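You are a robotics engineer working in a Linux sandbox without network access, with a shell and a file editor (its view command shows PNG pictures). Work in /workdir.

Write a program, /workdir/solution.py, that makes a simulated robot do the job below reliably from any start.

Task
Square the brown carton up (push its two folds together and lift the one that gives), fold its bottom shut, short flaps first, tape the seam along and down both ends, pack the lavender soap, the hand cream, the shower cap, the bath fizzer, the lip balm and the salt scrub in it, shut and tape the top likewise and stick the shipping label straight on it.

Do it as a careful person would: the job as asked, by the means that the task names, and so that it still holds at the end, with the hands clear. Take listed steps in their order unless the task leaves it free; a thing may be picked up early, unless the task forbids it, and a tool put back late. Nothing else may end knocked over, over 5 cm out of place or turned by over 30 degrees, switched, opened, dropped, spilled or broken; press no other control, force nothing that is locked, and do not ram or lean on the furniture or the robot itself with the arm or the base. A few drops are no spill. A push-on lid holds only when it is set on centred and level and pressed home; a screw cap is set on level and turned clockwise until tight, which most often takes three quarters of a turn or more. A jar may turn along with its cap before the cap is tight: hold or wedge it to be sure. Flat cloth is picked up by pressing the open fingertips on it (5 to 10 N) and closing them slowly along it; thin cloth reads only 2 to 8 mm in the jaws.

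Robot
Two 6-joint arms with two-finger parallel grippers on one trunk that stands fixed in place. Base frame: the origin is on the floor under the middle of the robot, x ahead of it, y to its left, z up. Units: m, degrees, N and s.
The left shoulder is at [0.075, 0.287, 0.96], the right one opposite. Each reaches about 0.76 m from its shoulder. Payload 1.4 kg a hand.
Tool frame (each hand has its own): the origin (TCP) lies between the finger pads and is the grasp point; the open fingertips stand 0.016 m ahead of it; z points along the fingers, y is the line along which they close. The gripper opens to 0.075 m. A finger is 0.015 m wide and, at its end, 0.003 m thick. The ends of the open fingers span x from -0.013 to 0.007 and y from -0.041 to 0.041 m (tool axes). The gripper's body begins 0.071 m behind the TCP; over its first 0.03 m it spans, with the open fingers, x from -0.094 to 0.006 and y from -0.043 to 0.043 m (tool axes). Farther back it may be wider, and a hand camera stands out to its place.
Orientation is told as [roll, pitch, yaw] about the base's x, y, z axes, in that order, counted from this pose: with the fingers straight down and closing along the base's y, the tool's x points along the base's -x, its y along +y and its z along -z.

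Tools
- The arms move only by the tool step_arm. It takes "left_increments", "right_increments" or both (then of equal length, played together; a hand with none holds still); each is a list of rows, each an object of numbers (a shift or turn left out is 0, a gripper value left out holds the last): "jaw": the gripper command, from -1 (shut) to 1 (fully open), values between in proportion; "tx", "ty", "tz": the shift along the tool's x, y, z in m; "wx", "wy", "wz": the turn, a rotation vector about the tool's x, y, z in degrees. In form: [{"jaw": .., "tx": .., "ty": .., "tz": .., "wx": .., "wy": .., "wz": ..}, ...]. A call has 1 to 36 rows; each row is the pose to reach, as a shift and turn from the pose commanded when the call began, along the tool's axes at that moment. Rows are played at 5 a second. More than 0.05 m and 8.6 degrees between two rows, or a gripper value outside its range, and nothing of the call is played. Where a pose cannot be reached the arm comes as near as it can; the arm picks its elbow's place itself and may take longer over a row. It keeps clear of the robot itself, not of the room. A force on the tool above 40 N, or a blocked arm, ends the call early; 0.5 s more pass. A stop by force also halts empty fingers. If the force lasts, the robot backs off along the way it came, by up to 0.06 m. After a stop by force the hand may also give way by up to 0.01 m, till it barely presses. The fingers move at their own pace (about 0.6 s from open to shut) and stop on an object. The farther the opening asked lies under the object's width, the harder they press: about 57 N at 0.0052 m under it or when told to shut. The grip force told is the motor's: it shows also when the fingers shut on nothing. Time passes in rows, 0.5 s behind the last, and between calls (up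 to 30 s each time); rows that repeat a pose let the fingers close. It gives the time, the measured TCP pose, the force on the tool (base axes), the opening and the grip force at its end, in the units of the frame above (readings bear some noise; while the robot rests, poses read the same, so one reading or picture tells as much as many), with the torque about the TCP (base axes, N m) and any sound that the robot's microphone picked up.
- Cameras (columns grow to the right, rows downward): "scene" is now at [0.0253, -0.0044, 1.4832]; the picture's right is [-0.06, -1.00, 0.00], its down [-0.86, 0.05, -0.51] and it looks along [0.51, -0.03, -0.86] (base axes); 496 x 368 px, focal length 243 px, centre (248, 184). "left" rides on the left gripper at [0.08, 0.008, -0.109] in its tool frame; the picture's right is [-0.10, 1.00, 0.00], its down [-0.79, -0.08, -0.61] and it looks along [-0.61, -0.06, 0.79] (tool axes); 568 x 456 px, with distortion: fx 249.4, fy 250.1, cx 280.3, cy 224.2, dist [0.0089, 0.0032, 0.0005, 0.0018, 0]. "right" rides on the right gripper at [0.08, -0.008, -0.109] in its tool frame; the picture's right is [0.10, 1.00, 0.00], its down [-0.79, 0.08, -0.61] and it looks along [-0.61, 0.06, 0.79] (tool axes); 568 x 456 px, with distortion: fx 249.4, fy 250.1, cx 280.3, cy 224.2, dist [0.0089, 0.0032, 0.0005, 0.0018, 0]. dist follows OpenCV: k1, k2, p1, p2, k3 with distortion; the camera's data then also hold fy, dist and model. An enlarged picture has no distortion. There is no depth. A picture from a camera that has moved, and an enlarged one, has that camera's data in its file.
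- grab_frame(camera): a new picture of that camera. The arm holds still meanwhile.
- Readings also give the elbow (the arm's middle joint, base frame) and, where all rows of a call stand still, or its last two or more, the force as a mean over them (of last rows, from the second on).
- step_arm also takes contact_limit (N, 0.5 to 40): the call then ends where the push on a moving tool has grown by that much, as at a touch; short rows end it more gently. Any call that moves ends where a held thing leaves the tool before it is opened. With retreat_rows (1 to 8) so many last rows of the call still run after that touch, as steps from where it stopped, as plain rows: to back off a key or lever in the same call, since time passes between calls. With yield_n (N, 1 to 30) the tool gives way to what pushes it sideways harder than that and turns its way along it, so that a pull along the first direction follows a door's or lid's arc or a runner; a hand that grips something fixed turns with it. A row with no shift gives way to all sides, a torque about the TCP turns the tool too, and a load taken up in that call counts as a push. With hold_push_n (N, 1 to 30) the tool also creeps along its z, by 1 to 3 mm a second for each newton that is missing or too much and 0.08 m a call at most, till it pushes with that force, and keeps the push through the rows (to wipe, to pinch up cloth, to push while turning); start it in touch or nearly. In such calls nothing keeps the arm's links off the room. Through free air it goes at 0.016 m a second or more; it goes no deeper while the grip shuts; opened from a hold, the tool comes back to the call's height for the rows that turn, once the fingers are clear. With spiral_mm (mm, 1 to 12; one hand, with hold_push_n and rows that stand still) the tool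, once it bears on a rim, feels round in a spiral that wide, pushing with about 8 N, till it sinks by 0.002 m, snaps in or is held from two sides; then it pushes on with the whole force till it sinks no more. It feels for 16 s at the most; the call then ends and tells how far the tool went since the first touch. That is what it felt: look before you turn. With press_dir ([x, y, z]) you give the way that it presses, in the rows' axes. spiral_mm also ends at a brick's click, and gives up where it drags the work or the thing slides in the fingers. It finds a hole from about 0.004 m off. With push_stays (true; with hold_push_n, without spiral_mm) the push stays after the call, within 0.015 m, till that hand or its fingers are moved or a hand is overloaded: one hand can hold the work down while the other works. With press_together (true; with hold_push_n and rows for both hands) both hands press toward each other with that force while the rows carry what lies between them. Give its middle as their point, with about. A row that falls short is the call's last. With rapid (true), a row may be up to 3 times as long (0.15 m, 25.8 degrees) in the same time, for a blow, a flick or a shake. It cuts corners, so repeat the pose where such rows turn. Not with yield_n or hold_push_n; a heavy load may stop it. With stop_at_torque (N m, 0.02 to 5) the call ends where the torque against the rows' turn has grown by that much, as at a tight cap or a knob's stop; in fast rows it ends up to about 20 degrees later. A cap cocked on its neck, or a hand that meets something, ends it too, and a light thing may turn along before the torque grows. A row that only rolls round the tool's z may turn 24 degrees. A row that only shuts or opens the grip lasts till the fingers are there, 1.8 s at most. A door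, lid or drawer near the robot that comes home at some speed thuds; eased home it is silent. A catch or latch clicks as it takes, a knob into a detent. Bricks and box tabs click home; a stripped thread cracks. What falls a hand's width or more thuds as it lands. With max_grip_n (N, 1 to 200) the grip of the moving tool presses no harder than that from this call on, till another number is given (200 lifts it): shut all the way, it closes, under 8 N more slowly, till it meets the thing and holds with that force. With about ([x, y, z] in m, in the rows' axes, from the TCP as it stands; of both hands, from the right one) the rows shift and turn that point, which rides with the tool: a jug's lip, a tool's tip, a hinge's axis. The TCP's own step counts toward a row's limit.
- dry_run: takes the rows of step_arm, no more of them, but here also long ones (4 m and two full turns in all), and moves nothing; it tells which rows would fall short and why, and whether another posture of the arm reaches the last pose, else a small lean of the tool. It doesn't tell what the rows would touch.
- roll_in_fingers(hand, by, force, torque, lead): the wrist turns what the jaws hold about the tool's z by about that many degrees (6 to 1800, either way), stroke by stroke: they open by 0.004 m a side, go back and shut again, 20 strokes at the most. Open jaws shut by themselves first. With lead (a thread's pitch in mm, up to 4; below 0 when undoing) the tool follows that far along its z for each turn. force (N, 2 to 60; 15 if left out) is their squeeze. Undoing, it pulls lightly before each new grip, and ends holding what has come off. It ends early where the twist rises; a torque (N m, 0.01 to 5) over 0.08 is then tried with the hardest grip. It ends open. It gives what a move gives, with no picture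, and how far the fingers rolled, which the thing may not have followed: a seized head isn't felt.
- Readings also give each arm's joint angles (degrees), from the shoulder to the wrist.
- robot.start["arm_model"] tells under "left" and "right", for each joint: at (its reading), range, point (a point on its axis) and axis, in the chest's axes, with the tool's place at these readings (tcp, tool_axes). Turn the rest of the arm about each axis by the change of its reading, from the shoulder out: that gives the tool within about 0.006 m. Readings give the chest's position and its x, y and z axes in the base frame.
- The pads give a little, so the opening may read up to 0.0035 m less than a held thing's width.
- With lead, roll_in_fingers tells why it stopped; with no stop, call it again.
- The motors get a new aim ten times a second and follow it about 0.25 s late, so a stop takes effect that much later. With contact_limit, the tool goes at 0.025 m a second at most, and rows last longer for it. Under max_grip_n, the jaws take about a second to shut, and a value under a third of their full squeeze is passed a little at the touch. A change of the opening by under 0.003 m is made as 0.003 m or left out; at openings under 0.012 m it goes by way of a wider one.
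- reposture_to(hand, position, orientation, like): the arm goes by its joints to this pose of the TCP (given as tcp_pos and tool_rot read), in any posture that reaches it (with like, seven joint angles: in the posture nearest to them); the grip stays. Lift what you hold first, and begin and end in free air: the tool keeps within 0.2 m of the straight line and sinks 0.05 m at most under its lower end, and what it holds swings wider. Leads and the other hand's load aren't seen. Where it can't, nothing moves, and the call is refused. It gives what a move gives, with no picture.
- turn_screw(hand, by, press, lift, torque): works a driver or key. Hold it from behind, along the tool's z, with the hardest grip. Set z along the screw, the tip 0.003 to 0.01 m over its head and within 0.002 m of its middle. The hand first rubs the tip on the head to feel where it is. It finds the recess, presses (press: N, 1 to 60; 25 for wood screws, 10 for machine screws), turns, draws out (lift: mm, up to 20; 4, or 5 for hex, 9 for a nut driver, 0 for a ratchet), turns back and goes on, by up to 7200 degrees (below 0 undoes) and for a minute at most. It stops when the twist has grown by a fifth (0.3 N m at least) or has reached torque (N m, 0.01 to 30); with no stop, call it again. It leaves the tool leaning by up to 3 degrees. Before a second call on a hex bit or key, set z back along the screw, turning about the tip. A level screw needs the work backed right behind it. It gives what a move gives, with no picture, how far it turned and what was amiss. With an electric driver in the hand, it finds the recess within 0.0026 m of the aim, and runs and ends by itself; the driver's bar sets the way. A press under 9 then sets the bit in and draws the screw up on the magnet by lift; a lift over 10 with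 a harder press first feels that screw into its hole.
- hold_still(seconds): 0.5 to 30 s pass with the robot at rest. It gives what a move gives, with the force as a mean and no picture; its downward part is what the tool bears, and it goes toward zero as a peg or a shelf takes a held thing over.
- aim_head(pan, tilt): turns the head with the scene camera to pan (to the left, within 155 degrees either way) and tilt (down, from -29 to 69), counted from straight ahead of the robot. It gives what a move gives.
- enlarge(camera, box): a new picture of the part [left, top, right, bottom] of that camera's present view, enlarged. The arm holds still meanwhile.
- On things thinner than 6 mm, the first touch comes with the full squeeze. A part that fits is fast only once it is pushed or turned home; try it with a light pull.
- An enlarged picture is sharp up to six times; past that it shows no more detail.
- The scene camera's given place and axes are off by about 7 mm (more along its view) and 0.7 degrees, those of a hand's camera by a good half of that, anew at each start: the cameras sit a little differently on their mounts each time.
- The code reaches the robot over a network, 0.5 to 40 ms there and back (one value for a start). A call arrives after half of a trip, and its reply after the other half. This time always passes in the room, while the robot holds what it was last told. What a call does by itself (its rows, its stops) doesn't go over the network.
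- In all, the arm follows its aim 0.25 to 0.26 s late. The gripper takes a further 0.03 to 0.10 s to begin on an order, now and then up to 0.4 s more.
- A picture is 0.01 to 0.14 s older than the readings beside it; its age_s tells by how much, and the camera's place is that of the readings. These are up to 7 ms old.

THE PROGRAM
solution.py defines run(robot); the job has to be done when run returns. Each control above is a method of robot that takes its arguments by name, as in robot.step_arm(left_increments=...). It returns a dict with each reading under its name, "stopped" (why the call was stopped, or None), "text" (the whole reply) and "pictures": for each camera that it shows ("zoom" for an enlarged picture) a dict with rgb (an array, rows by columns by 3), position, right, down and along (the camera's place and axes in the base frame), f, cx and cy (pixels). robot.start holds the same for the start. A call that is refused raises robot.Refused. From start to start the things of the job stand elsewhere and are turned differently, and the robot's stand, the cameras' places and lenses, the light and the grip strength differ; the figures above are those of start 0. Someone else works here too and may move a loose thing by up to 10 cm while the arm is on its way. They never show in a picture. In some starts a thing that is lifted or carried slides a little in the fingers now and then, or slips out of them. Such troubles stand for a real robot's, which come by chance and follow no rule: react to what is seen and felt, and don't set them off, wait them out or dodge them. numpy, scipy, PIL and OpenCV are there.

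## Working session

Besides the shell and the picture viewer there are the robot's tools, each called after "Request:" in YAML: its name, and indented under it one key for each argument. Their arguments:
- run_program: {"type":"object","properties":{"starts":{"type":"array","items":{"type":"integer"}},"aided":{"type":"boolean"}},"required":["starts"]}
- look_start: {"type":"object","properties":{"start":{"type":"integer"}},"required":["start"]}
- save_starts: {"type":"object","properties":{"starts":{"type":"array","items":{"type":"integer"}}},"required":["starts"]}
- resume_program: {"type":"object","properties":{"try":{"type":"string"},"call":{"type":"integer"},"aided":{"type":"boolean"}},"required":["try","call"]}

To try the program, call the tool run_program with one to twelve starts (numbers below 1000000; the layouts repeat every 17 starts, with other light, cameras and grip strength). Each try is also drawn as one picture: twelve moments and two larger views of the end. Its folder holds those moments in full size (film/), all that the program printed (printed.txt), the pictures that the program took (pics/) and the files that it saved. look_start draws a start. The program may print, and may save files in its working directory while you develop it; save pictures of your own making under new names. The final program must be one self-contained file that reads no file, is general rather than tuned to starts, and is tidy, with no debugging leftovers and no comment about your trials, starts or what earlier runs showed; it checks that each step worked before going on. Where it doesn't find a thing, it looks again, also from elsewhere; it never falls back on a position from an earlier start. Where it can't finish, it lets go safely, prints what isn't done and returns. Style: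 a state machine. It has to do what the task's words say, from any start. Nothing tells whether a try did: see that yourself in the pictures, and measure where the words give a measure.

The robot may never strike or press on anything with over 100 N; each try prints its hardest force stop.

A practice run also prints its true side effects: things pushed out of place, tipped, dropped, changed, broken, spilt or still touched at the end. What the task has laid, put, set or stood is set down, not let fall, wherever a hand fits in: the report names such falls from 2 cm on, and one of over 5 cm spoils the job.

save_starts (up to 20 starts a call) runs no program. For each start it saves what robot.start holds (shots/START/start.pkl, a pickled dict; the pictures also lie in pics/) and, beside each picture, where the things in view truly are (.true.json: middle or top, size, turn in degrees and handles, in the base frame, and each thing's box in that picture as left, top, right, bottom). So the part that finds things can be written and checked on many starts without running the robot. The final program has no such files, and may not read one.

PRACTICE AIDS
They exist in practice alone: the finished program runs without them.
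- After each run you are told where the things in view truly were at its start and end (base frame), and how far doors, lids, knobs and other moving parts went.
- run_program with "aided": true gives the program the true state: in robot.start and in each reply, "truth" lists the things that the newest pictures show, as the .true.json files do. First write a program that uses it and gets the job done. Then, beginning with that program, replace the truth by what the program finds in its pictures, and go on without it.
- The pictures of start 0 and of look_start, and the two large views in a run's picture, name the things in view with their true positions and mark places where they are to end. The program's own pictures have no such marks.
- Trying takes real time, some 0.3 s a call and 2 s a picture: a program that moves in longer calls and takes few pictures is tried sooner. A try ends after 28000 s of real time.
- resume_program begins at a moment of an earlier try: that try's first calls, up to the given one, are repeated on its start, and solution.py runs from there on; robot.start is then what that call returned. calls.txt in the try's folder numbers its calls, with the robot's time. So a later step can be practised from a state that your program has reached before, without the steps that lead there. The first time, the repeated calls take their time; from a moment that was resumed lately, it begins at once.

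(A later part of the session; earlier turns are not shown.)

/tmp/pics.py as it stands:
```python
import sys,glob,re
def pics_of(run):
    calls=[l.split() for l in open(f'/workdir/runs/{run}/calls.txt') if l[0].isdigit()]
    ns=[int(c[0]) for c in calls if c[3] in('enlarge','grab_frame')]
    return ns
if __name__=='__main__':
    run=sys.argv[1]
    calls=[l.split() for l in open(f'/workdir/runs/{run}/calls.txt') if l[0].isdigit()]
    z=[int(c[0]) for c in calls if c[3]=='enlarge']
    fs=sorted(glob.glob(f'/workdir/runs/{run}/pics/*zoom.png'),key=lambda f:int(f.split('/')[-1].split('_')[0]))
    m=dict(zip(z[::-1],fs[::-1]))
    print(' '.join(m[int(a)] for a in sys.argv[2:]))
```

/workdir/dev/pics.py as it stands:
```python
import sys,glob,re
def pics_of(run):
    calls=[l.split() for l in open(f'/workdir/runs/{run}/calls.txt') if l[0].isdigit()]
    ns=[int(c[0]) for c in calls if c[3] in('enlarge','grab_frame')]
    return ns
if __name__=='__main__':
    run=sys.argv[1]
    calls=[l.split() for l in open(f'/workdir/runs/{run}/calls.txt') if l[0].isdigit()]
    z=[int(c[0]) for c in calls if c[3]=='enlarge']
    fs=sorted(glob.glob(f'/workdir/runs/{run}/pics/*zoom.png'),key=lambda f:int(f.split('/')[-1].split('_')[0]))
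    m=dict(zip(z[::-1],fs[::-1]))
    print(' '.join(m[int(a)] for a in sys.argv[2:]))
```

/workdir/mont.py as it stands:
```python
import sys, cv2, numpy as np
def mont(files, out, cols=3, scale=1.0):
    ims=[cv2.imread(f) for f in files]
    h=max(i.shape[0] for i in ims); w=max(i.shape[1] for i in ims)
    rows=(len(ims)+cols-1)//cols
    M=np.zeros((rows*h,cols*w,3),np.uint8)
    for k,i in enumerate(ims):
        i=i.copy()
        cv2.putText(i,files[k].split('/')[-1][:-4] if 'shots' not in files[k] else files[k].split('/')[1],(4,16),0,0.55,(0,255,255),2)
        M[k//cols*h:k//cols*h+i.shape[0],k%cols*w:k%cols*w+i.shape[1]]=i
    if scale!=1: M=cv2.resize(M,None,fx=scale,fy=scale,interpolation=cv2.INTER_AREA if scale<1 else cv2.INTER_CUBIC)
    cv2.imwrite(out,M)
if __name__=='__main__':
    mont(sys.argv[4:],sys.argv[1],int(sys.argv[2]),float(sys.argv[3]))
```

```bash
cd /workdir/src; cat l_flip.py m_pack.py
```

```text
# -------------------------------------------------- turning the carton over

SQUEEZE, OFF = 13, 0.022     # with what force the hands hold it, and from how far they close in


def body_frame(S, pitch):
    """The middle of the walls of a carton with a shut bottom: it stands on its open flaps at pitch 0 and on its end wall at 90."""
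    corners = np.array([[x, 0, z] for x in (-HALF[0] - CARD, HALF[0] + CARD) for z in (-WALL / 2 - FLAP, WALL / 2 + CARD)])
    return S @ pose(-Z * (corners @ spin(1, pitch).T)[:, 2].min(), spin(1, pitch))


def body_block(B):
    return block(B, (-0.114, -0.079, -0.126), (0.114, 0.079, 0.054))


def clasps(g, h, start, goal, tilt, steps):
    """The way of the carton's middle from start to goal, the merit of a hand's best grip for it, and that grip's tool poses.

    Both open fingertips are on a long wall. They grip only where they stand nearly square on it: the left ones do so
    for tipping, and the right ones are a pivot."""
    shares = np.linspace(0, 1, steps)
    way = np.array([shifted(body_frame(blend(start, goal, s), tilt * s), 0.012 * Z * (tilt > 0)) for s in shares])
    leans = (-12, 12) if tilt and h == 'left' else (-30, -22, -12, 12, 22, 35, 50)
    roll, a, b = np.array([(roll, a, b) for roll in range(0, 360, 10) for a in leans for b in leans if a * b > 0]).T[..., None]
    R = spin(1, roll) @ axes(-SIDE[h] * Y, x=Z) @ spin(1, a + (b - a) * shares)
    T = way @ pose(V(0 if tilt else -0.045, SIDE[h] * (HALF[1] + CARD), -0.005) - R @ TIP - 0.007 * np.sign(a)[..., None] * R[..., 0], R)
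    ends = T[:, [0, -1]].copy()
    ends[..., :3, 3] += SIDE[h] * OFF * way[[0, -1], :3, 1]
    cost = np.abs(np.diff(ik(h, T)[0], axis=1)).max((1, 2)) * steps / 1000 + np.abs(T[:, 0, 2, 1]) * (tilt == 0) / 2
    merit = merits(g, h, np.concatenate([T, ends], 1), [[body_block(B)] for B in (*way, way[0], way[-1])], 0.05, cost=cost)
    log('   clasp', h, brief(spot_of(goal)), tilt, merit.max().round(2), *[round(v[merit.argmax()] * k) for v, k in zip(g.spared, (1, 1000))]) if steps > 3 else 0  # dev
    return way, merit.max(), T[merit.argmax()]


def tipping_place(g):
    """Where the hands can best tip the carton onto its end wall."""
    rows = np.array([(x, y, yaw) for x in (0.36, 0.39, 0.42, 0.45) for y in (-0.02, 0.015, 0.05, 0.085, 0.12) for yaw in (2, 11)])
    body = Solid((-0.13, -0.08, 0), (0.115, 0.08, 0.075), step=0.025).points
    costs = crowding(g, g.carton, flat(*rows.T), body, []) + (((rows - (0.41, 0.02, 11)) / (0.15, 0.25, 40)) ** 2).sum(1)
    return max(((min(clasps(g, h, flat(*rows[k]), flat(*rows[k]), 90, 3)[1] for h in HANDS) - costs[k], k, flat(*rows[k])) for k in np.argsort(costs)[:12]))[2]


def turn_right(g, deg):
    """Turns the standing carton where it is: each hand's tips push on one long wall, near opposite ends."""
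    ways, paths = [body_frame(g.carton.frame @ flat(0, 0, -deg * s, 0), 0) for s in (0, 0, 0.25, 0.5, 0.75, 1, 1)], {}
    for h in HANDS:
        points = [at(B, SIDE[h] * V(0.075, HALF[1] + CARD + off, 0) - 0.015 * Z) for B, off in zip(ways, (OFF, *[0.003] * 5, OFF))]
        paths[h] = trace(g, h, points, [[body_block(B)] for B in ways])
        g.travel(h, paths[h][0], width=0)
    g.confirm(g.carton)
    g.settle(*HANDS, near=0.002)
    g.carton.expect(frame=ways[-1])
    g.move({h: P[1:] for h, P in paths.items()}, v=0.03)
    g.snap(ways[-1][:3, 3], 2)  # dev


def carry(g, goal, tilt):
    """Both hands take the standing carton by its long walls, and slide it to the goal or tip it onto its far end wall there."""
    grips = {}
    for h in HANDS:
        way, _, grips[h] = clasps(g, h, g.carton.frame, goal, tilt, 10 if tilt else 4)
        if tilt:
            grips[h] = [shifted(grips[h][0], -0.012 * Z), *grips[h], shifted(grips[h][-1], -0.012 * Z)]
    way = [way[0], *way, way[-1]] if tilt else way

    def press(k, off, force, v):
        for h in HANDS:
            g.push[h] = -SIDE[h] * force * way[k][:3, 1]
        g.move({h: shifted(grips[h][k], way[k][:3, 1] * SIDE[h] * off) for h in HANDS}, v=v, w=15)
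        g.show(k, F=way[k])  # dev
        return (g.force('right') - g.force('left')) @ way[k][:3, 1] / 2

    for h in HANDS:
        g.travel(h, shifted(grips[h][0], way[0][:3, 1] * SIDE[h] * OFF), width=0.05)
    g.confirm(g.carton)
    g.carton.expect(g.carton.way + (tilt > 0), goal)
    g.follow({h: [shifted(grips[h][0], way[0][:3, 1] * SIDE[h] * off) for off in (0.013, 0.005)] for h in HANDS}, v=0.05)
    depth = next((d for d in (0, 0.004, 0.008, 0.012) if press(0, -d, SQUEEZE, 0.025) > 0.75 * SQUEEZE), None)
    held = depth is not None
    for k in range(1, len(way)):
        held = held and press(k, -depth, SQUEEZE, 0.05) > 0.4 * SQUEEZE
        if k in (1, 6): g.snap(way[k][:3, 3], 2)  # dev
    g.relax(*HANDS)
    g.move({h: shifted(g.aim[h], way[-1][:3, 1] * SIDE[h] * OFF) for h in HANDS}, v=0.04)
    if not held:
        raise Trouble('the carton has slipped from between the hands')


# ----------------------------------------------------------------- packing

PAD = V(0, 0, 0.008)


def distance_to_goods(F, goods):
    """For level frames F of the carton: how far it is from the nearest of the goods."""
    return clearance(FOOT @ F[:, :3, :3].transpose(0, 2, 1) + F[:, None, :3, 3], np.zeros(len(FOOT)), [b for good in goods for b in good.blocks()])


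def hemmed_in(g, good):
    """Whether a good lies so close to the carton that the hand has no room beside it."""
    return not good.lost and not g.in_carton(good) and distance_to_goods(g.carton.frame[None], [good])[0] < 0.04


def packing_place(g):
    """Where the right hand can best reach into the upright carton."""
    near, O, goods = V(0.37, 0, 30), pose(), [good for good in g.goods if not good.lost]
    tools = [('right', [tip([0.02, -0.028, z], leaning(-10, pitch))], hand_balls(0)) for z, pitch in ((0.06, 5), (0.06, 5), (0.15, 12))]
    tools += [('left', [tip([0.11, 0.02, RIM + FLAP + 0.02], leaning(-30))], hand_balls(0))]

    def cost(rows):
        F = flat(*rows.T)
        return crowding(g, g.carton, F, FOOT, tools, 0.025, 0.03) + 8 * lack(distance_to_goods(F, goods), 0.06) + (((rows - near) / (0.2, 0.2, 50)) ** 2).sum(1)

    return flat(*cheapest(cost, near, (0.035, 0.035, 10))[0])


def way_in(g, P, good, slot, low):
    """Tool poses from over the upright carton to a low height above the pose P inside it."""
    S = g.carton.frame
    walls = [block(S @ flat(0, 0, 90 * k, 0), (HALF[k % 2], -0.09 - 0.03 * (k % 2), 0), (HALF[k % 2] + 0.02, 0.09 + 0.03 * (k % 2), RIM + FLAP)) for k in range(4)]
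    ups, shares = np.linspace(RIM + FLAP + 0.012 - slot[2], low + 0.012, 4), (1, 0.6, 0.2, 0)
    keys = [(more, back) for more in range(0, 41, 5) for back in (-0.02, 0, 0.02, 0.04)]
    options = [[shifted(about(P, P[:3, 3], S[:3, 1], -more * s), S[:3, :3] @ V(-back * s, -slot[1] / 2, up)) for up, s in zip(ups, shares)]
               for more, back in keys]
    hand = np.r_[hand_balls(good.size[1]), g.load['right'].balls]
    best = choose(g, 'right', options, [walls], hand=hand, cost=V(*[more / 200 + abs(back) for more, back in keys]))
    log('   way', keys[best], ik('right', np.array(options[best] + [P]))[1].round())  # dev
    return options[best] + [shifted(P, low * Z)]


def good_grasp(good, way, lean, pitch):
    """The tool on a good, in its frame. With an awkward pitch it takes the far end."""
    end, depth = good.size[0] / 2 - 0.012, np.clip(good.size[2] - 0.015, 0.01, 0.014)
    ahead = min(good.ahead, end) if pitch in good.handy else end
    return pose(spin(2, way) @ V(ahead, 0, good.size[2] / 2 - depth), spin(2, way) @ leaning(lean, pitch)) @ pose(-PAD)


def pick(g, good):
    """The right hand takes a good; gives the pitch with which it holds it."""
    def path(way, lean, pitch):
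        T = good.frame @ good_grasp(good, way, lean, pitch)
        rise = Z if pitch in good.handy and abs(lean) < 20 else unit(Z - T[:3, 2])
        return [shifted(T, up * rise) for up in (0.06, 0.028, 0)]

    keys = [(360 * k / good.ways, lean, pitch) for k in range(good.ways) for lean in range(-32, 33, 8) for pitch in good.pitches]
    options, opening = [path(*key) for key in keys], min(0.075, good.size[1] + 0.022)
    cost = V(*[min((lean / 25) ** 2, abs(lean) / 30) + good.pitches[pitch] for _, lean, pitch in keys])
    best = choose(g, 'right', options, hand=np.r_[hand_balls(opening, 1), hand_balls(good.size[1], 1)], cost=cost, but=good, most=2000)
    log(good.name, keys[best])  # dev
    g.travel('right', options[best][0], width=opening)
    g.confirm(good, 'right', 0.02)
    (above, near, T), pitch = path(*keys[best]), keys[best][2]
    g.follow({'right': near}, v=0.08)
    g.follow({'right': T}, v=0.06, contact_limit=18)
    g.settle('right', near=0.002)
    g.grip('right', 0, rows=7, force=good.squeeze)
    g.show('grip', ['right'], F=good.frame); log('   squeeze', g.last.get('right_finger_force'))  # dev
    if abs(g.width('right') - good.size[1]) > 0.008:
        raise Trouble(f'the {good.name} is not between the fingers')
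    g.take('right', good, Load(np.c_[at(inv(good_grasp(good, 0, 0, pitch)), good.corners), np.full(8, 0.005)], 0.06), T)
    g.move({'right': above}, v=0.08)
    return pitch


def set_aside(g, good, pitch):
    """Sets a good that could only be taken awkwardly down on the table, where the hand has room for a better grip."""
    near, middle = V(0.42, -0.25, 0), pose(good.size[2] / 2 * Z)
    tools = [('right', [middle @ good_grasp(good, 0, 0, p)], hand_balls(0.07, skip=2)) for p in (pitch, good.pitch)]

    def cost(rows):
        return crowding(g, good, flat(*rows.T), at(middle, good.corners), tools, 0.025) + (((rows - near) / (0.2, 0.2, 90)) ** 2).sum(1)

    good.lay(cheapest(cost, near, (0.06, 0.06, 25))[0])
    log('   aside', brief(good.x), cost(good.x[None, :3]))  # dev
    g.load['right'].home = flat(*good.x[:3]) @ tools[0][1][0]
    g.put_back('right')


def pack(g, good):
    """The right hand takes a good and sets it down in the carton; its last slot serves where something stands high in there."""
    pitch = pick(g, good)
    if pitch not in good.handy:
        return set_aside(g, good, pitch)
    held, slot = inv(good_grasp(good, 0, 0, pitch)), good.slots[-1 if g.heap > 0.06 else 0]
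    g.look(g.carton)
    S, R = g.carton.frame, leaning(10 * np.sign(slot[1]), good.pitch)
    spot = slot - R @ held[:3, 3]
    spot[2] = slot[2] + FLOOR - (at(held, good.corners) @ R.T)[:, 2].min()
    P, low = S @ pose(spot, R), max(0.028, g.heap + 0.006 - slot[2])
    way = way_in(g, P, good, slot, low)
    g.travel('right', way[0])
    g.confirm(g.carton)
    g.follow({'right': way[:-1]}, v=0.1)
    g.follow({'right': way[-1]}, v=0.06)
    g.settle('right')
    g.show('over', ['right'], F=S)  # dev
    if not g.touch('right', (0.016 - low) * Z, 9, 0.007):
        g.touch('right', -(0.015 + slot[2]) * Z, 4, 0.005)
    g.show('down', ['right'], F=S); g.snap(at(S, Z * .1)); log('   above slot', mm(g.tcp('right')[2, 3] - P[2, 3]))  # dev
    g.load['right'] = EMPTY
    g.stow(good, g.tcp('right')[2, 3] - P[2, 3] + slot[2] + good.size[2])
    g.grip('right', good.size[1] + 0.007)
    g.move({'right': [shifted(g.aim['right'], 0.025 * Z)] + way[-1 - (low > 0.05):0:-1]}, v=0.08)
    g.move({'right': way[0]})
```

```bash
cd /workdir/runs; sed -n 1,95p 091_start49/log.txt | cut -c1-200; cat 091_start49/calls.txt | sed -n 483,490p | cut -c1-200
```

```text
== calibrate call 2 t 1 cpu 1
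   adjust 3844 median 0.41 [176 201 196  71 132 124 133 128  45 134  82 102 180 106 129 177  50  88  90 108 161 180  70 196  96] rest [0.3 0.3 0.2 1.7 1.1 1.5] [0 1 3 2 1 1 1 2 1 1 1 1 4 2 2 3 1 1 1 3
   adjust 4831 median 0.49 [210 192 183  80 134 134 140 145  51 128  91 110 189  96 132 185  95  82 114 122 174 183  81 188 107] rest [0.4 0.4 0.4 1.9 1.6 1.3] [0 1 3 2 1 1 3 2 2 1 2 1 4 1 2 2 2 1 1 3
   calib head [  6 -18 -10] [-1.04 -0.27 -0.14] left [ 7 -4  8] [ 0.5   0.48  0.19  0.87  1.64 -1.24] [-3  1  1] [0 0 1] right [-1  0  8] [ 0.05  0.44  0.16 -0.91  0.13 -0.06] [-1  2 -2] [ 0  0 -1]
== survey call 45 t 61 cpu 9
      [46] see tape gun: 341 526 -1 r0.86 n244 
      [47] see tape gun: 342 526 -1 r0.84 n245 
      [48] see label feeder: 487 354 -0 r0.86 n203 
      [49] see label feeder: 487 354 -0 r0.81 n203 
      [50] see carton: 290 231 -1 2 1 -0 -0 -0 r0.52 n264 
      [51] see carton: 291 229 1 3 1 -0 -0 0 r0.47 n261 
      [52] see tray: 268 -227 15 r0.78 n102 
      [53] see tray: 268 -226 15 r0.79 n102 
      [54] see leaflet: 616 154 0 r0.70 n231 
      [55] see leaflet: 615 154 0 r0.75 n230 
      [56] see lavender soap: 243 -323 19 0 0 0 r0.82 n116 
      [57] see lavender soap: 243 -324 19 0 0 0 r0.89 n116 
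      [58] see hand cream: 235 -237 12 0 0 0 r0.84 n118 
      [59] see hand cream: 235 -237 12 0 0 0 r0.85 n118 
      [60] see salt scrub: 344 -293 0 0 0 0 r0.85 n67 
      [61] see salt scrub: 343 -293 0 0 0 0 r0.83 n67 
      [62] see shower cap: 194 -160 18 0 0 0 r0.91 n48 
      [63] see shower cap: 194 -160 18 0 0 0 r0.93 n48 
      [64] see bath fizzer: 305 -129 11 0 0 0 r0.88 n88 
      [65] see bath fizzer: 305 -130 12 0 0 0 r0.93 n88 
      [66] see lip balm: 335 -210 0 0 0 0 r0.71 n58 
      [67] see lip balm: 335 -210 0 0 0 0 r0.69 n58 
   edge [ 0.1269  0.6008 -0.3854] 0.12688388031415446
== lay_out call 68 t 61 cpu 23
   lay out [0.2906 0.2288 0.7652] (np.float64(0.015), np.float64(10.405695372577666)) -> [ 0.3451  0.2074 12.9035  0.1405] 3.070955196872346
   choose slide_flat left 21 room 38 clear 21 apart 60
   choose slide_flat right 6 room 37 clear 10 apart 60
      [71] see carton: 290 228 -0 3 1 -0 -0 1 r0.46 n187 
      [72] see carton: 290 229 -0 2 1 0 -0 1 r0.49 n376 (124) (128) 
[81] pressed l [-1 28 16] e[-1 -2  2] 1d F[  1  -1 -10] w0 | r [  -3 -148   18] e[-3  2  2] 1d F[ -1   4 -10] w0
[85] slid l [ 1 31 15] e[1 1 1] 0d F[  0  -4 -10] w0 | r [  -7 -151   17] e[-7 -1  1] 1d F[ 6  0 -9] w0
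      [87] see carton: 342 207 8 2 -0 -4 -1 1 r0.56 n301 (122) (59) 
== lay_out call 87 t 108 cpu 27
   lay out [0.3418 0.2066 7.7012] (np.float64(0.15), np.float64(5.032800142032965)) -> [ 0.3832  0.1136 28.3896 -0.0483] 4.746940790399914
   choose slide_flat left 5 room 33 clear 18 apart 60
   choose slide_flat right 10 room 30 clear 27 apart 60
      [90] see carton: 342 207 8 1 -0 -6 -1 0 r0.56 n346 
[101] pressed l [-1 79 13] e[-1 -1  2] 0d F[  1  -4 -14] w0 | r [   0 -148   17] e[0 2 3] 1d F[ 3  3 -8] w0
[105] slid l [-9 77 13] e[-9 -3  2] 3d F[ 2 -4 -4] w0 | r [   2 -152   15] e[ 2 -2  1] 1d F[ 0 -2 -8] w0
      [107] see carton: 376 116 28 2 -0 -6 -1 1 r0.59 n314 (137) (-1) 
== lay_out call 107 t 128 cpu 29
   lay out [ 0.3758  0.1162 27.9469] (np.float64(0.0), np.float64(5.215028022806108)) -> [ 0.369   0.0967 24.1606 -0.0108] 4.611197624553725
== square call 107 t 128 cpu 29
   choose push_folds left 0 room 28 clear 16 apart 60
   choose push_folds right 8 room 12 clear 25 apart 60
      [110] see carton: 376 117 28 2 -0 -7 -2 1 r0.57 n421 
[114] table l [ -1 128   5] e[-1 -1  3] 1d F[ 1 -4 -7] w0
[119] table r [   0 -280    0] e[-1  1  5] 0d F[-1  0 -9] w0
[124] in l [  0 110   6] e[ 0  1 -1] 0d F[ 1 -3 -4] w0 | r [   0 -260    4] e[-1  0  0] 0d F[-3  2  1] w0
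[125] 2 l [  1 116   2] e[ 1  6 -4] 2d F[ -1 -25  -7] w0 | r [  -2 -265    4] e[-2 -3  0] 2d F[-2 26  1] w0
      [126] snap 
[127] 5 l [  1 116   2] e[ 1  6 -5] 2d F[  1 -24  -5] w0 | r [  -2 -264   11] e[-2 -2 -1] 2d F[ 0 25 -1] w0
[128] 9 l [  2 116   3] e[ 1  5 -4] 2d F[  0 -23  -4] w0 | r [  -1 -263   21] e[-1 -2 -2] 2d F[ 1 21  0] w0
[129] 15 l [  2 114   4] e[ 2  4 -3] 2d F[  0 -16  -4] w0 | r [   0 -259   36] e[-1  0 -2] 1d F[ 0 16  0] w0
      [130] snap 
[131] 25 l [  3 113   5] e[ 3  2 -2] 1d F[  1 -11  -2] w0 | r [   1 -251   58] e[ 1 -1 -2] 0d F[ 1 10  0] w0
[132] 40 l [  3 113   4] e[ 2  3 -3] 1d F[ 0 -7  2] w0 | r [   2 -232   90] e[ 1 -1 -1] 1d F[2 7 0] w0
[133] 55 l [  2 113   4] e[ 2  2 -3] 1d F[-2 -6  0] w0 | r [   2 -210  115] e[ 2 -6 -1] 2d F[ 0  7 -3] w0
      [134] snap 
[135] 70 l [  2 114   4] e[ 1  2 -4] 1d F[-1 -2  3] w0 | r [  -1 -165  133] e[-1  4 -1] 1d F[-6  3 -1] w0
[136] 85 l [  4 117  16] e[ 4  2 -3] 1d F[ 2 -2  0] w0 | r [  -2 -130  140] e[-3  0 -3] 1d F[-4  2  0] w0
[137] 88 l [  3 118  16] e[ 3  2 -4] 2d F[ 0 -2  0] w0 | r [  -1 -122  142] e[-2  1 -1] 1d F[4 2 1] w0
[138] 92 l [  4 120  18] e[ 3  3 -4] 2d F[ 0 -2  1] w0 | r [  -1 -112  142] e[-1  0 -1] 0d F[-1  3 -1] w0
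[139] 100 l [  2 120  16] e[ 2  3 -5] 2d F[-1 -2  3] w0 | r [ -2 -91 137] e[-3  1 -3] 1d F[-2  3 -1] w0
      [140] snap 
      [144] see carton: 377 122 28 35 0 -9 -7 -0 r0.62 n420 (197) (51) 
== overbend call 144 t 163 cpu 31
   choose overbend right 2 room 12 clear 60 apart 60
   choose overbend left 1 room 29 clear 15 apart 60
      [147] see carton: 377 122 28 35 -0 -10 -8 1 r0.60 n413 
[154] 104.0 l [  0 118   5] e[ 0  3 -3] 1d F[ 1 -3 -1] w0 | r [  0 -49 145] e[ 0 11  1] 3d F[ 3  2 -5] w45
      [155] snap 
[160] 135 l [  1 230 139] e[ 1  0 -1] 0d F[0 1 0] w0 | r [ -5  -4 108] e[-5 -2  3] 1d F[  2   6 -15] w44
      [161] snap 
      [166] see carton: 378 116 28 80 1 -12 -2 -2 r0.70 n407 (222) (198) 
== stand call 166 t 190 cpu 32
   choose stand_up right 105 room 19 clear 35 apart 60
   stand (-0.02, 30, 42, -1)
      [168] see carton: 379 115 28 81 0 -13 -2 -2 r0.61 n322 
[173] pinched r [322  38 939] e[13  9 18] 6d F[ 0  0 -1] w3
      [174] snap 
[179] stood r [449 -18 986] e[-1 -2  5] 0d F[ -2  -1 -11] w3
      [180] snap 
   choose off_flap right 5 room 20 clear 60 apart 60
      [185] see carton: 451 71 34 68 1 1 2 -8 r0.57 n544 (228) (-22) 
== ready_gun call 185 t 216 cpu 35
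   move gun 342 526 -1 -> 357 520 -48 2 1.15
      [187] see tape gun: 347 523 -0 r0.82 n176 
[190] gun l [214 497 750] e[-1  0  0] 0d F[-1 -2  0] w22
      [198] see tape gun: 355 519 -48 r0.72 n176 
483 643.2 s enlarge
484 646.3 s step_arm
485 646.4 s grab_frame
486 646.8 s enlarge
487 650.7 s step_arm
488 653.4 s step_arm
489 653.4 s enlarge
490 653.7 s enlarge
```

View /workdir/runs/091_start49/film.png

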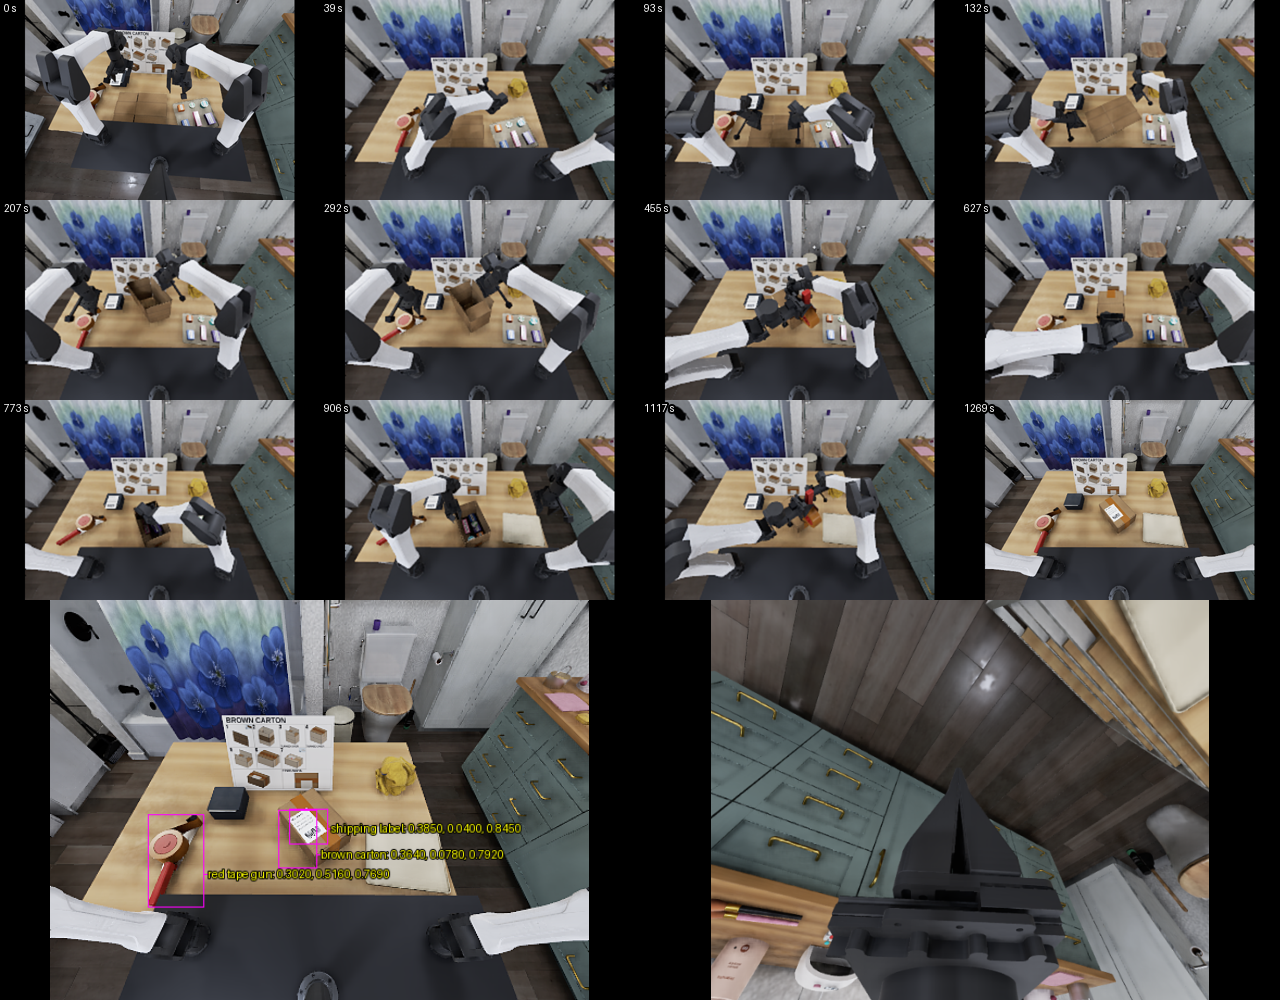

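```bash
cd /workdir/src; ls ../runs/091_start49/pics | head -120 | tr '\n' ' '; python3 mont.py pics/m.png 3 0.85 $(python3 dev/pics.py 091_start49 50 71 72 87 90 107 2>&1) 2>&1 | tail -3; ls /workdir/pics/m.png /workdir/src/pics/m.png; cat i_square.py
```

```text
000_left.json 000_left.png 000_right.json 000_right.png 000_scene.json 000_scene.png 002_scene.json 002_scene.png 006_zoom.json 006_zoom.png 007_zoom.json 007_zoom.png 008_zoom.json 008_zoom.png 009_zoom.json 009_zoom.png 011_left.json 011_left.png 012_right.json 012_right.png 015_left.json 015_left.png 016_right.json 016_right.png 018_left.json 018_left.png 019_right.json 019_right.png 022_left.json 022_left.png 023_right.json 023_right.png 025_left.json 025_left.png 026_right.json 026_right.png 029_left.json 029_left.png 030_right.json 030_right.png 032_left.json 032_left.png 033_right.json 033_right.png 036_left.json 036_left.png 037_right.json 037_right.png 040_left.json 040_left.png 041_right.json 041_right.png 043_left.json 043_left.png 044_right.json 044_right.png 047_left.json 047_left.png 048_right.json 048_right.png 051_left.json 051_left.png 052_right.json 052_right.png 054_zoom.json 054_zoom.png 056_zoom.json 056_zoom.png 057_zoom.json 057_zoom.png 058_zoom.json 058_zoom.png 059_zoom.json 059_zoom.png 060_zoom.json 060_zoom.png 061_zoom.json 061_zoom.png 063_zoom.json 063_zoom.png 064_zoom.json 064_zoom.png 065_zoom.json 065_zoom.png 066_zoom.json 066_zoom.png 067_zoom.json 067_zoom.png 068_zoom.json 068_zoom.png 069_zoom.json 069_zoom.png 070_zoom.json 070_zoom.png 071_zoom.json 071_zoom.png 073_zoom.json 073_zoom.png 074_zoom.json 074_zoom.png 075_zoom.json 075_zoom.png 076_zoom.json 076_zoom.png 077_zoom.json 077_zoom.png 078_zoom.json 078_zoom.png 079_zoom.json 079_zoom.png 084_zoom.json 084_zoom.png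 085_zoom.json 085_zoom.png 1017_zoom.json 1017_zoom.png 1018_zoom.json 1018_zoom.png 1019_zoom.json 1019_zoom.png 
python3.13: can't open file '/workdir/src/mont.py': [Errno 2] No such file or directory
/workdir/pics/m.png
# ---------------------------------------------------- squaring the carton up

# The angle between the walls, the push on the folds, and how much of the sideways shift has been made.
SQUARING = ((2, 26, 0), (5, 26, 0), (9, 23, 0), (15, 17, 0), (25, 12, 0), (40, 8.5, 0), (55, 6, 0), (70, 5, 0), (85, 4.5, 0),
            (88, 4.5, 0.33), (92, 4.5, 0.67), (100, 3.5, 1))
FORK = 0.045


def corner(angle):
    """The fold that gives, in the frame of the lying carton."""
    return V(0, -HALF[0] - 2 * HALF[1] * cos(angle), CARD + 2 * HALF[1] * sin(angle))


def outline(angle):
    """Points round the ends and the middle of the lying carton."""
    ring = np.array([HALF[0] * Y, -HALF[0] * Y, corner(angle), corner(angle) + 2 * HALF[0] * Y])
    ring = np.concatenate([np.linspace(a, b, 7, endpoint=False) for a, b in zip(ring, np.roll(ring, 1, 0))])
    return np.concatenate([ring + X * x for x in (-WALL / 2 - FLAP, 0, WALL / 2 + FLAP)])


def on_fold(h, angle, lean=0, pitch=0):
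    """A shut tool on its fold: the left one low at the fold that stays, the right one just under the one that rises."""
    if h == 'left':
        up = np.interp(angle, (55, 70, 85, 92), (0, 0.002, 0.012, 0.015))
        return tip([0, HALF[0] + 0.4 * up, 0.0015 + up], leaning(np.interp(angle, (70, 100), (-35, -44)), pitch))
    under = spin(0, -12) @ V(0, np.interp(angle, (0, 60), (0.002, 0.006)), np.interp(angle, (10, 50), (0.005, 0.012)))
    return tip(corner(angle) - under, leaning(5 + lean * np.interp(angle, (40, 90), (0, 1)), pitch))


def fork(angle, pitch=0):
    """The right tool astride the raised fold, with a finger on the top wall and one on the side wall."""
    steep = max(angle, 68)
    along = FORK * cos(22) - CARD / sin(steep) + (FORK * sin(22) - CARD) * cos(steep) / sin(steep)
    return tip(corner(angle) + V(0, along, CARD), leaning(22, pitch), FORK / 2)


def flap_edge(shape, x, flap):
    """A frame in the middle of a flap's free edge, with x into the flap and z out of its outer face."""
    return shape.frames(x[None])[0, 4 + flap] @ pose(FLAP * Z, np.column_stack([-Z, Y, X]))


def on_flap(h, spot, side, flip, depth=0.022, slope=0):
    """A tool round a flap's edge, in the edge's frame: at a spot along it, turned inward by side, and sloping down."""
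    return pose([0, -SIDE[h] * spot, 0.008 * slope / 42], spin(1, slope)) @ tip(depth * X, spin(2, -SIDE[h] * side) @ axes(X, x=flip * Y))


def squaring_cost(g, rows):
    """For rows of x, y, heading of the flat carton and of its later shift to the right: how much room the squaring lacks."""
    F, shut = flat(*rows.T[:3]), hand_balls(0)
    later = F @ flat(0, -np.maximum(rows[:, 3], 0), 0, 0)
    pushes = [(h, [shifted(on_fold(h, 2, 0, pitch), 0.018 * SIDE[h] * Y)], shut) for h in HANDS for pitch in (0, 5, 10)]
    pushes += [('right', [on_fold('right', 70, 25, 10)], shut)]
    grips = [('right', [fork(135, 10)], hand_balls(FORK)),
             ('right', [pose(corner(78) + V(-WALL / 2 - FLAP, HALF[0], 0)) @ on_flap('right', -0.02, side, -1, -0.02, 48) for side in (10, 30)], hand_balls(0.056))]
    rising = np.concatenate([outline(angle) for angle in (2, 45, 90)])
    return (crowding(g, g.carton, F, rising, pushes, 0.025) + crowding(g, g.carton, later, np.r_[outline(110), outline(135)], grips, 0.025)
            + (rows[:, 3] / 0.25) ** 2)


def best_shift(g):
    """The shift that suits the flat carton where it lies, and the cost."""
    rows = np.array([[*g.carton.x[:3], shift] for shift in np.linspace(0, 0.15, 11)])
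    costs = squaring_cost(g, rows)
    return rows[costs.argmin(), 3], costs.min()


def squaring_place(g):
    here = np.r_[g.carton.x[:3], 0.05]
    return cheapest(lambda rows: squaring_cost(g, rows) + (((rows - here) / (0.25, 0.25, 70, 9)) ** 2).sum(1), here, (0.06, 0.06, 12, 0.05), 1000)


def slide_flat(g, goal):
    """Both hands press on the flat carton and slide it."""
    way, paths = [blend(g.carton.frame, goal, s) for s in np.linspace(0, 1, 5)], {}
    keys = [(y, about_z, lean) for y in (0, 0.05) for about_z in (-20, 0, 20, 40, 60) for lean in (10, 20, 30, 40)]
    for h, spot in zip(HANDS, (V(0, 0.08, 0.008), V(0, -0.15, 0.012))):
        options = [[F @ tip(spot - y * Y, spin(2, SIDE[h] * about_z) @ leaning(-SIDE[h] * lean, 8)) for F in way] for y, about_z, lean in keys]
        options = [[shifted(P[0], 0.035 * Z)] + P for P in options]
        above, *paths[h] = options[choose(g, h, options, cost=V(*[y + abs(about_z) / 400 + abs(25 - lean) / 150 for y, about_z, lean in keys]))]
        g.travel(h, above, width=0)
    g.confirm(g.carton, slack=0.015)
    g.follow({h: [shifted(P[0], up * Z) for up in (0.02, 0.012)] for h, P in paths.items()}, v=0.05)
    for h, P in paths.items():
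        g.touch(h, -0.018 * Z, 4.5, 0.003)
        paths[h] = [shifted(T, np.clip(g.tcp(h)[2, 3] - P[0][2, 3] - 0.002, -0.004, 0.006) * Z) for T in P]
    g.push = dict.fromkeys(HANDS, -9 * Z)
    g.follow({h: [P[0]] * 2 for h, P in paths.items()}, v=0.03)
    g.show('pressed', F=way[0])  # dev
    g.drag = {h: 3 * unit(P[-1][:3, 3] - P[0][:3, 3] + 1e-6) for h, P in paths.items()}
    g.carton.expect(frame=goal)
    g.follow({h: P[1:] for h, P in paths.items()}, v=0.06, w=15, most=4)
    g.show('slid', F=goal)  # dev
    g.relax(*HANDS)
    g.move({h: shifted(g.aim[h], 0.04 * Z) for h in HANDS}, v=0.06)


def push_folds(g, shift, vigour):
    """The hands push the two folds together while the right one lifts its fold, till the walls are past square."""
    C, paths, out = g.carton.frame, {}, {}
    keys = [(lean, pitch) for lean in (0, 12, 25, 35) for pitch in (0, 5, 10)]
    for h in HANDS:
        options = [[C @ shifted(on_fold(h, angle, *key), -share * shift * Y) for angle, _, share in SQUARING] for key in keys]
        paths[h], out[h] = options[choose(g, h, options, cost=V(*[lean / 150 + pitch / 80 for lean, pitch in keys]))], SIDE[h] * C[:3, 1]
        g.travel(h, shifted(paths[h][0], 0.018 * out[h] + 0.04 * Z), width=0)
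    moved = g.confirm(g.carton)
    paths = {h: [moved @ T for T in P] for h, P in paths.items()}
    g.follow({h: [shifted(P[0], 0.018 * out[h] + up * Z) for up in (0.02, 0.008)] for h, P in paths.items()}, v=0.06)
    for h in HANDS:
        g.touch(h, -0.021 * Z, 4.5, 0.0035)
        table = tip_of(g.tcp(h))[2] - TABLE
        g.show('table', [h], F=C)  # dev
        if abs(table) > 0.009:
            raise Trouble('the table is not felt beside the fold')
        paths[h] = [shifted(T, table * Z) for T in paths[h]]
    g.move({h: shifted(P[0], 0.016 * out[h] + 0.006 * Z) for h, P in paths.items()}, v=0.05)
    g.follow({h: [shifted(P[0], off * out[h]) for off in (0.015, 0.011, 0.007)] for h, P in paths.items()}, v=0.05, most=4)
    g.move({h: shifted(P[0], -0.002 * out[h]) for h, P in paths.items()}, v=0.03, rest=1)
    g.show('in', F=C)  # dev
    for k, (angle, force, _) in enumerate(SQUARING):
        force *= vigour if angle < 20 else 1
        g.push = {'left': -force * (out['left'] + 0.25 * Z), 'right': -force * out['right'] - angle / 30 * Z}
        g.move({h: P[k] for h, P in paths.items()}, v=0.06, rest=int(angle < 20))
        g.show(angle, F=C)  # dev
        if angle in (2, 15, 55, 100): g.snap(at(C, [0, -0.03, 0.06]), 2)  # dev
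        stuck = angle == 40 and np.linalg.norm(tip_of(g.tcp('left')) - tip_of(g.tcp('right'))) > 0.366
        if stuck:
            g.move({'right': paths['right'][0]}, v=0.06)
            break
    else:
        g.carton.expect(frame=C @ pose(-shift * Y), angle=43)
    g.push = {h: np.zeros(3) for h in HANDS}
    if not stuck:
        g.move({'right': [shifted(T, shift * out['right']) for T in paths['right'][8:4:-1]]}, v=0.08)
    g.move({h: shifted(g.aim[h], 0.02 * out[h] + 0.01 * Z) for h in HANDS}, v=0.06)
    g.move({h: shifted(g.aim[h], 0.02 * out[h] + 0.04 * Z) for h in HANDS}, v=0.1)


def overbend(g):
    """The right hand bends the half open carton as far as it goes, so that it springs back to nearly square."""
    C, start = g.carton.frame, g.carton.angle
    left, angles = C[:3, 1], (start, *np.linspace(start + 8, 104, 5), 112, 120, 128, 135)
    options = [[C @ fork(angle, pitch) for angle in (*angles, 90, 80, 72)] for pitch in (0, 6, 12, 20)]
    path = options[choose(g, 'right', options, width=FORK, cost=V(0, 0.05, 0.1, 0.4))]
    options = [[C @ tip([0, HALF[0] + y, z], leaning(-42, pitch)) for y, z in ((0.025, 0.03), (0.015, 0.008), (0.005, 0.008), (0.03, 0.03), (0.06, 0.09), (0.12, 0.14))]
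               for pitch in (-10, 0, 10)]
    stop = options[choose(g, 'left', options, cost=V(0.1, 0, 0.1))]
    g.travel('left', stop[0], width=0)
    g.travel('right', shifted(path[0], 0.03 * Z - 0.015 * left), width=FORK)
    g.still_there(g.carton)
    g.follow({'left': stop[1], 'right': shifted(path[0], 0.004 * Z - 0.012 * left)}, v=0.06)
    g.move({'left': stop[2], 'right': path[0]}, v=0.05)
    for angle, T in zip(angles[1:], path[1:]):
        g.push['right'] = 3.5 * (angle < 105) * left - np.interp(angle, (70, 100), (1, 7)) * Z
        g.move({'right': T}, v=0.07, rest=int(angle in (104, 135)))
        if angle in (104, 135): g.show(angle, F=C); g.snap(at(C, [0, -0.03, 0.06]), 2)  # dev
        if angle == 104:
            g.move({'left': stop[3:]}, v=0.12)
    g.carton.expect(angle=77)
    g.push['right'] = -2 * Z
    g.move({'right': path[8:4:-1]}, v=0.06)
    g.push['right'] = np.zeros(3)
    g.move({'right': [shifted(T, 0.004 * k * Z) for k, T in enumerate(path[-3:])] + [shifted(path[-1], 0.05 * Z - 0.06 * left)]}, v=0.07)


def stand_up(g, h, way, S):
    """A hand pinches the near flap of the lying carton's top wall, and stands the carton on its far end, at S."""
    carton, blocks = g.carton, g.boxes(g.carton)
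    start = flap_edge(carton.shape, carton.x, RIGHT if way == STANDING else 4 + NEAR)
    body = at(inv(start), carton.shape.points(carton.x[None])[0][0, ::9])
    goal = np.r_[spot_of(S), carton.x[3:] if way == STANDING else SHUT_BELOW]
    end = flap_edge(CARTON[way], goal, RIGHT if way == STANDING else FAR)

    def lifted(E):
        P = at(E, body)
        ups = TABLE + np.arange(0.025, 0.11, 0.01) - P[:, 2].min()
        return shifted(E, Z * ups[np.argmax(np.minimum(clearance(P + ups[:, None, None] * Z, np.zeros(len(P)), blocks), 0.015))])

    ways = {slope: [lifted(blend(start @ pose(R=spin(1, slope)), end, s)) for s in np.linspace(0, 1, 7)] + [end] for slope in (26, 34, 42, 50, 57)}
    keys = [(spot, side, slope, flip) for spot in (-0.04, -0.02, 0, 0.02) for side in range(-10, 41, 10) for slope in ways for flip in (1, -1)]
    options = [[start @ on_flap(h, spot, side, flip, depth, slope) for depth in (-0.02, 0.022)] + [E @ on_flap(h, spot, side, flip) for E in ways[slope]]
               for spot, side, slope, flip in keys]
    cost = V(*[3 * abs(spot + 0.01) + abs(side - 10) / 150 + abs(slope - 38) / 60 for spot, side, slope, _ in keys])
    best = choose(g, h, options, width=0.066, other=g.body(OTHER[h]), cost=cost)
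    path, slope = options[best], keys[best][2]
    log('   stand', keys[best])  # dev
    g.travel(h, path[0], width=0.056 + 0.015 * (slope > 42))
    g.confirm(carton)
    g.follow({h: path[:2]})
    for width, ahead, up in ((0.04, 0.001, 0.006), (0.025, 0.004, 0.017), (0, 0.008, 0.033)):
        g.move({h: shifted(path[1], slope / 42 * (ahead * start[:3, 0] + up * Z))}, v=0.03, rest=2, width={h: width})
    g.show('pinched', [h]); g.snap(start[:3, 3], 2)  # dev
    if not 0.0015 < g.width(h) < 0.007:
        raise Trouble('the flap is not between the fingers')
    g.load[h] = Load(mass=0.09)
    carton.expect(way, S)
    g.move({h: path[2:-1]}, v=0.11, w=35)
    g.follow({h: [shifted(path[-1], up * Z) for up in (0.028, 0.022)]}, v=0.05)
    g.touch(h, -0.03 * Z, 5, 0.005)
    g.show('stood', [h]); g.snap(end[:3, 3], 2)  # dev
    g.load[h] = EMPTY
    release(g, h)

ls: cannot access '/workdir/src/pics/m.png': No such file or directory
```

```bash
cd /workdir; python3 mont.py pics/m.png 3 0.85 $(python3 dev/pics.py 091_start49 50 71 72 87 90 107 2>&1) && echo ok
```

```text
ok
```

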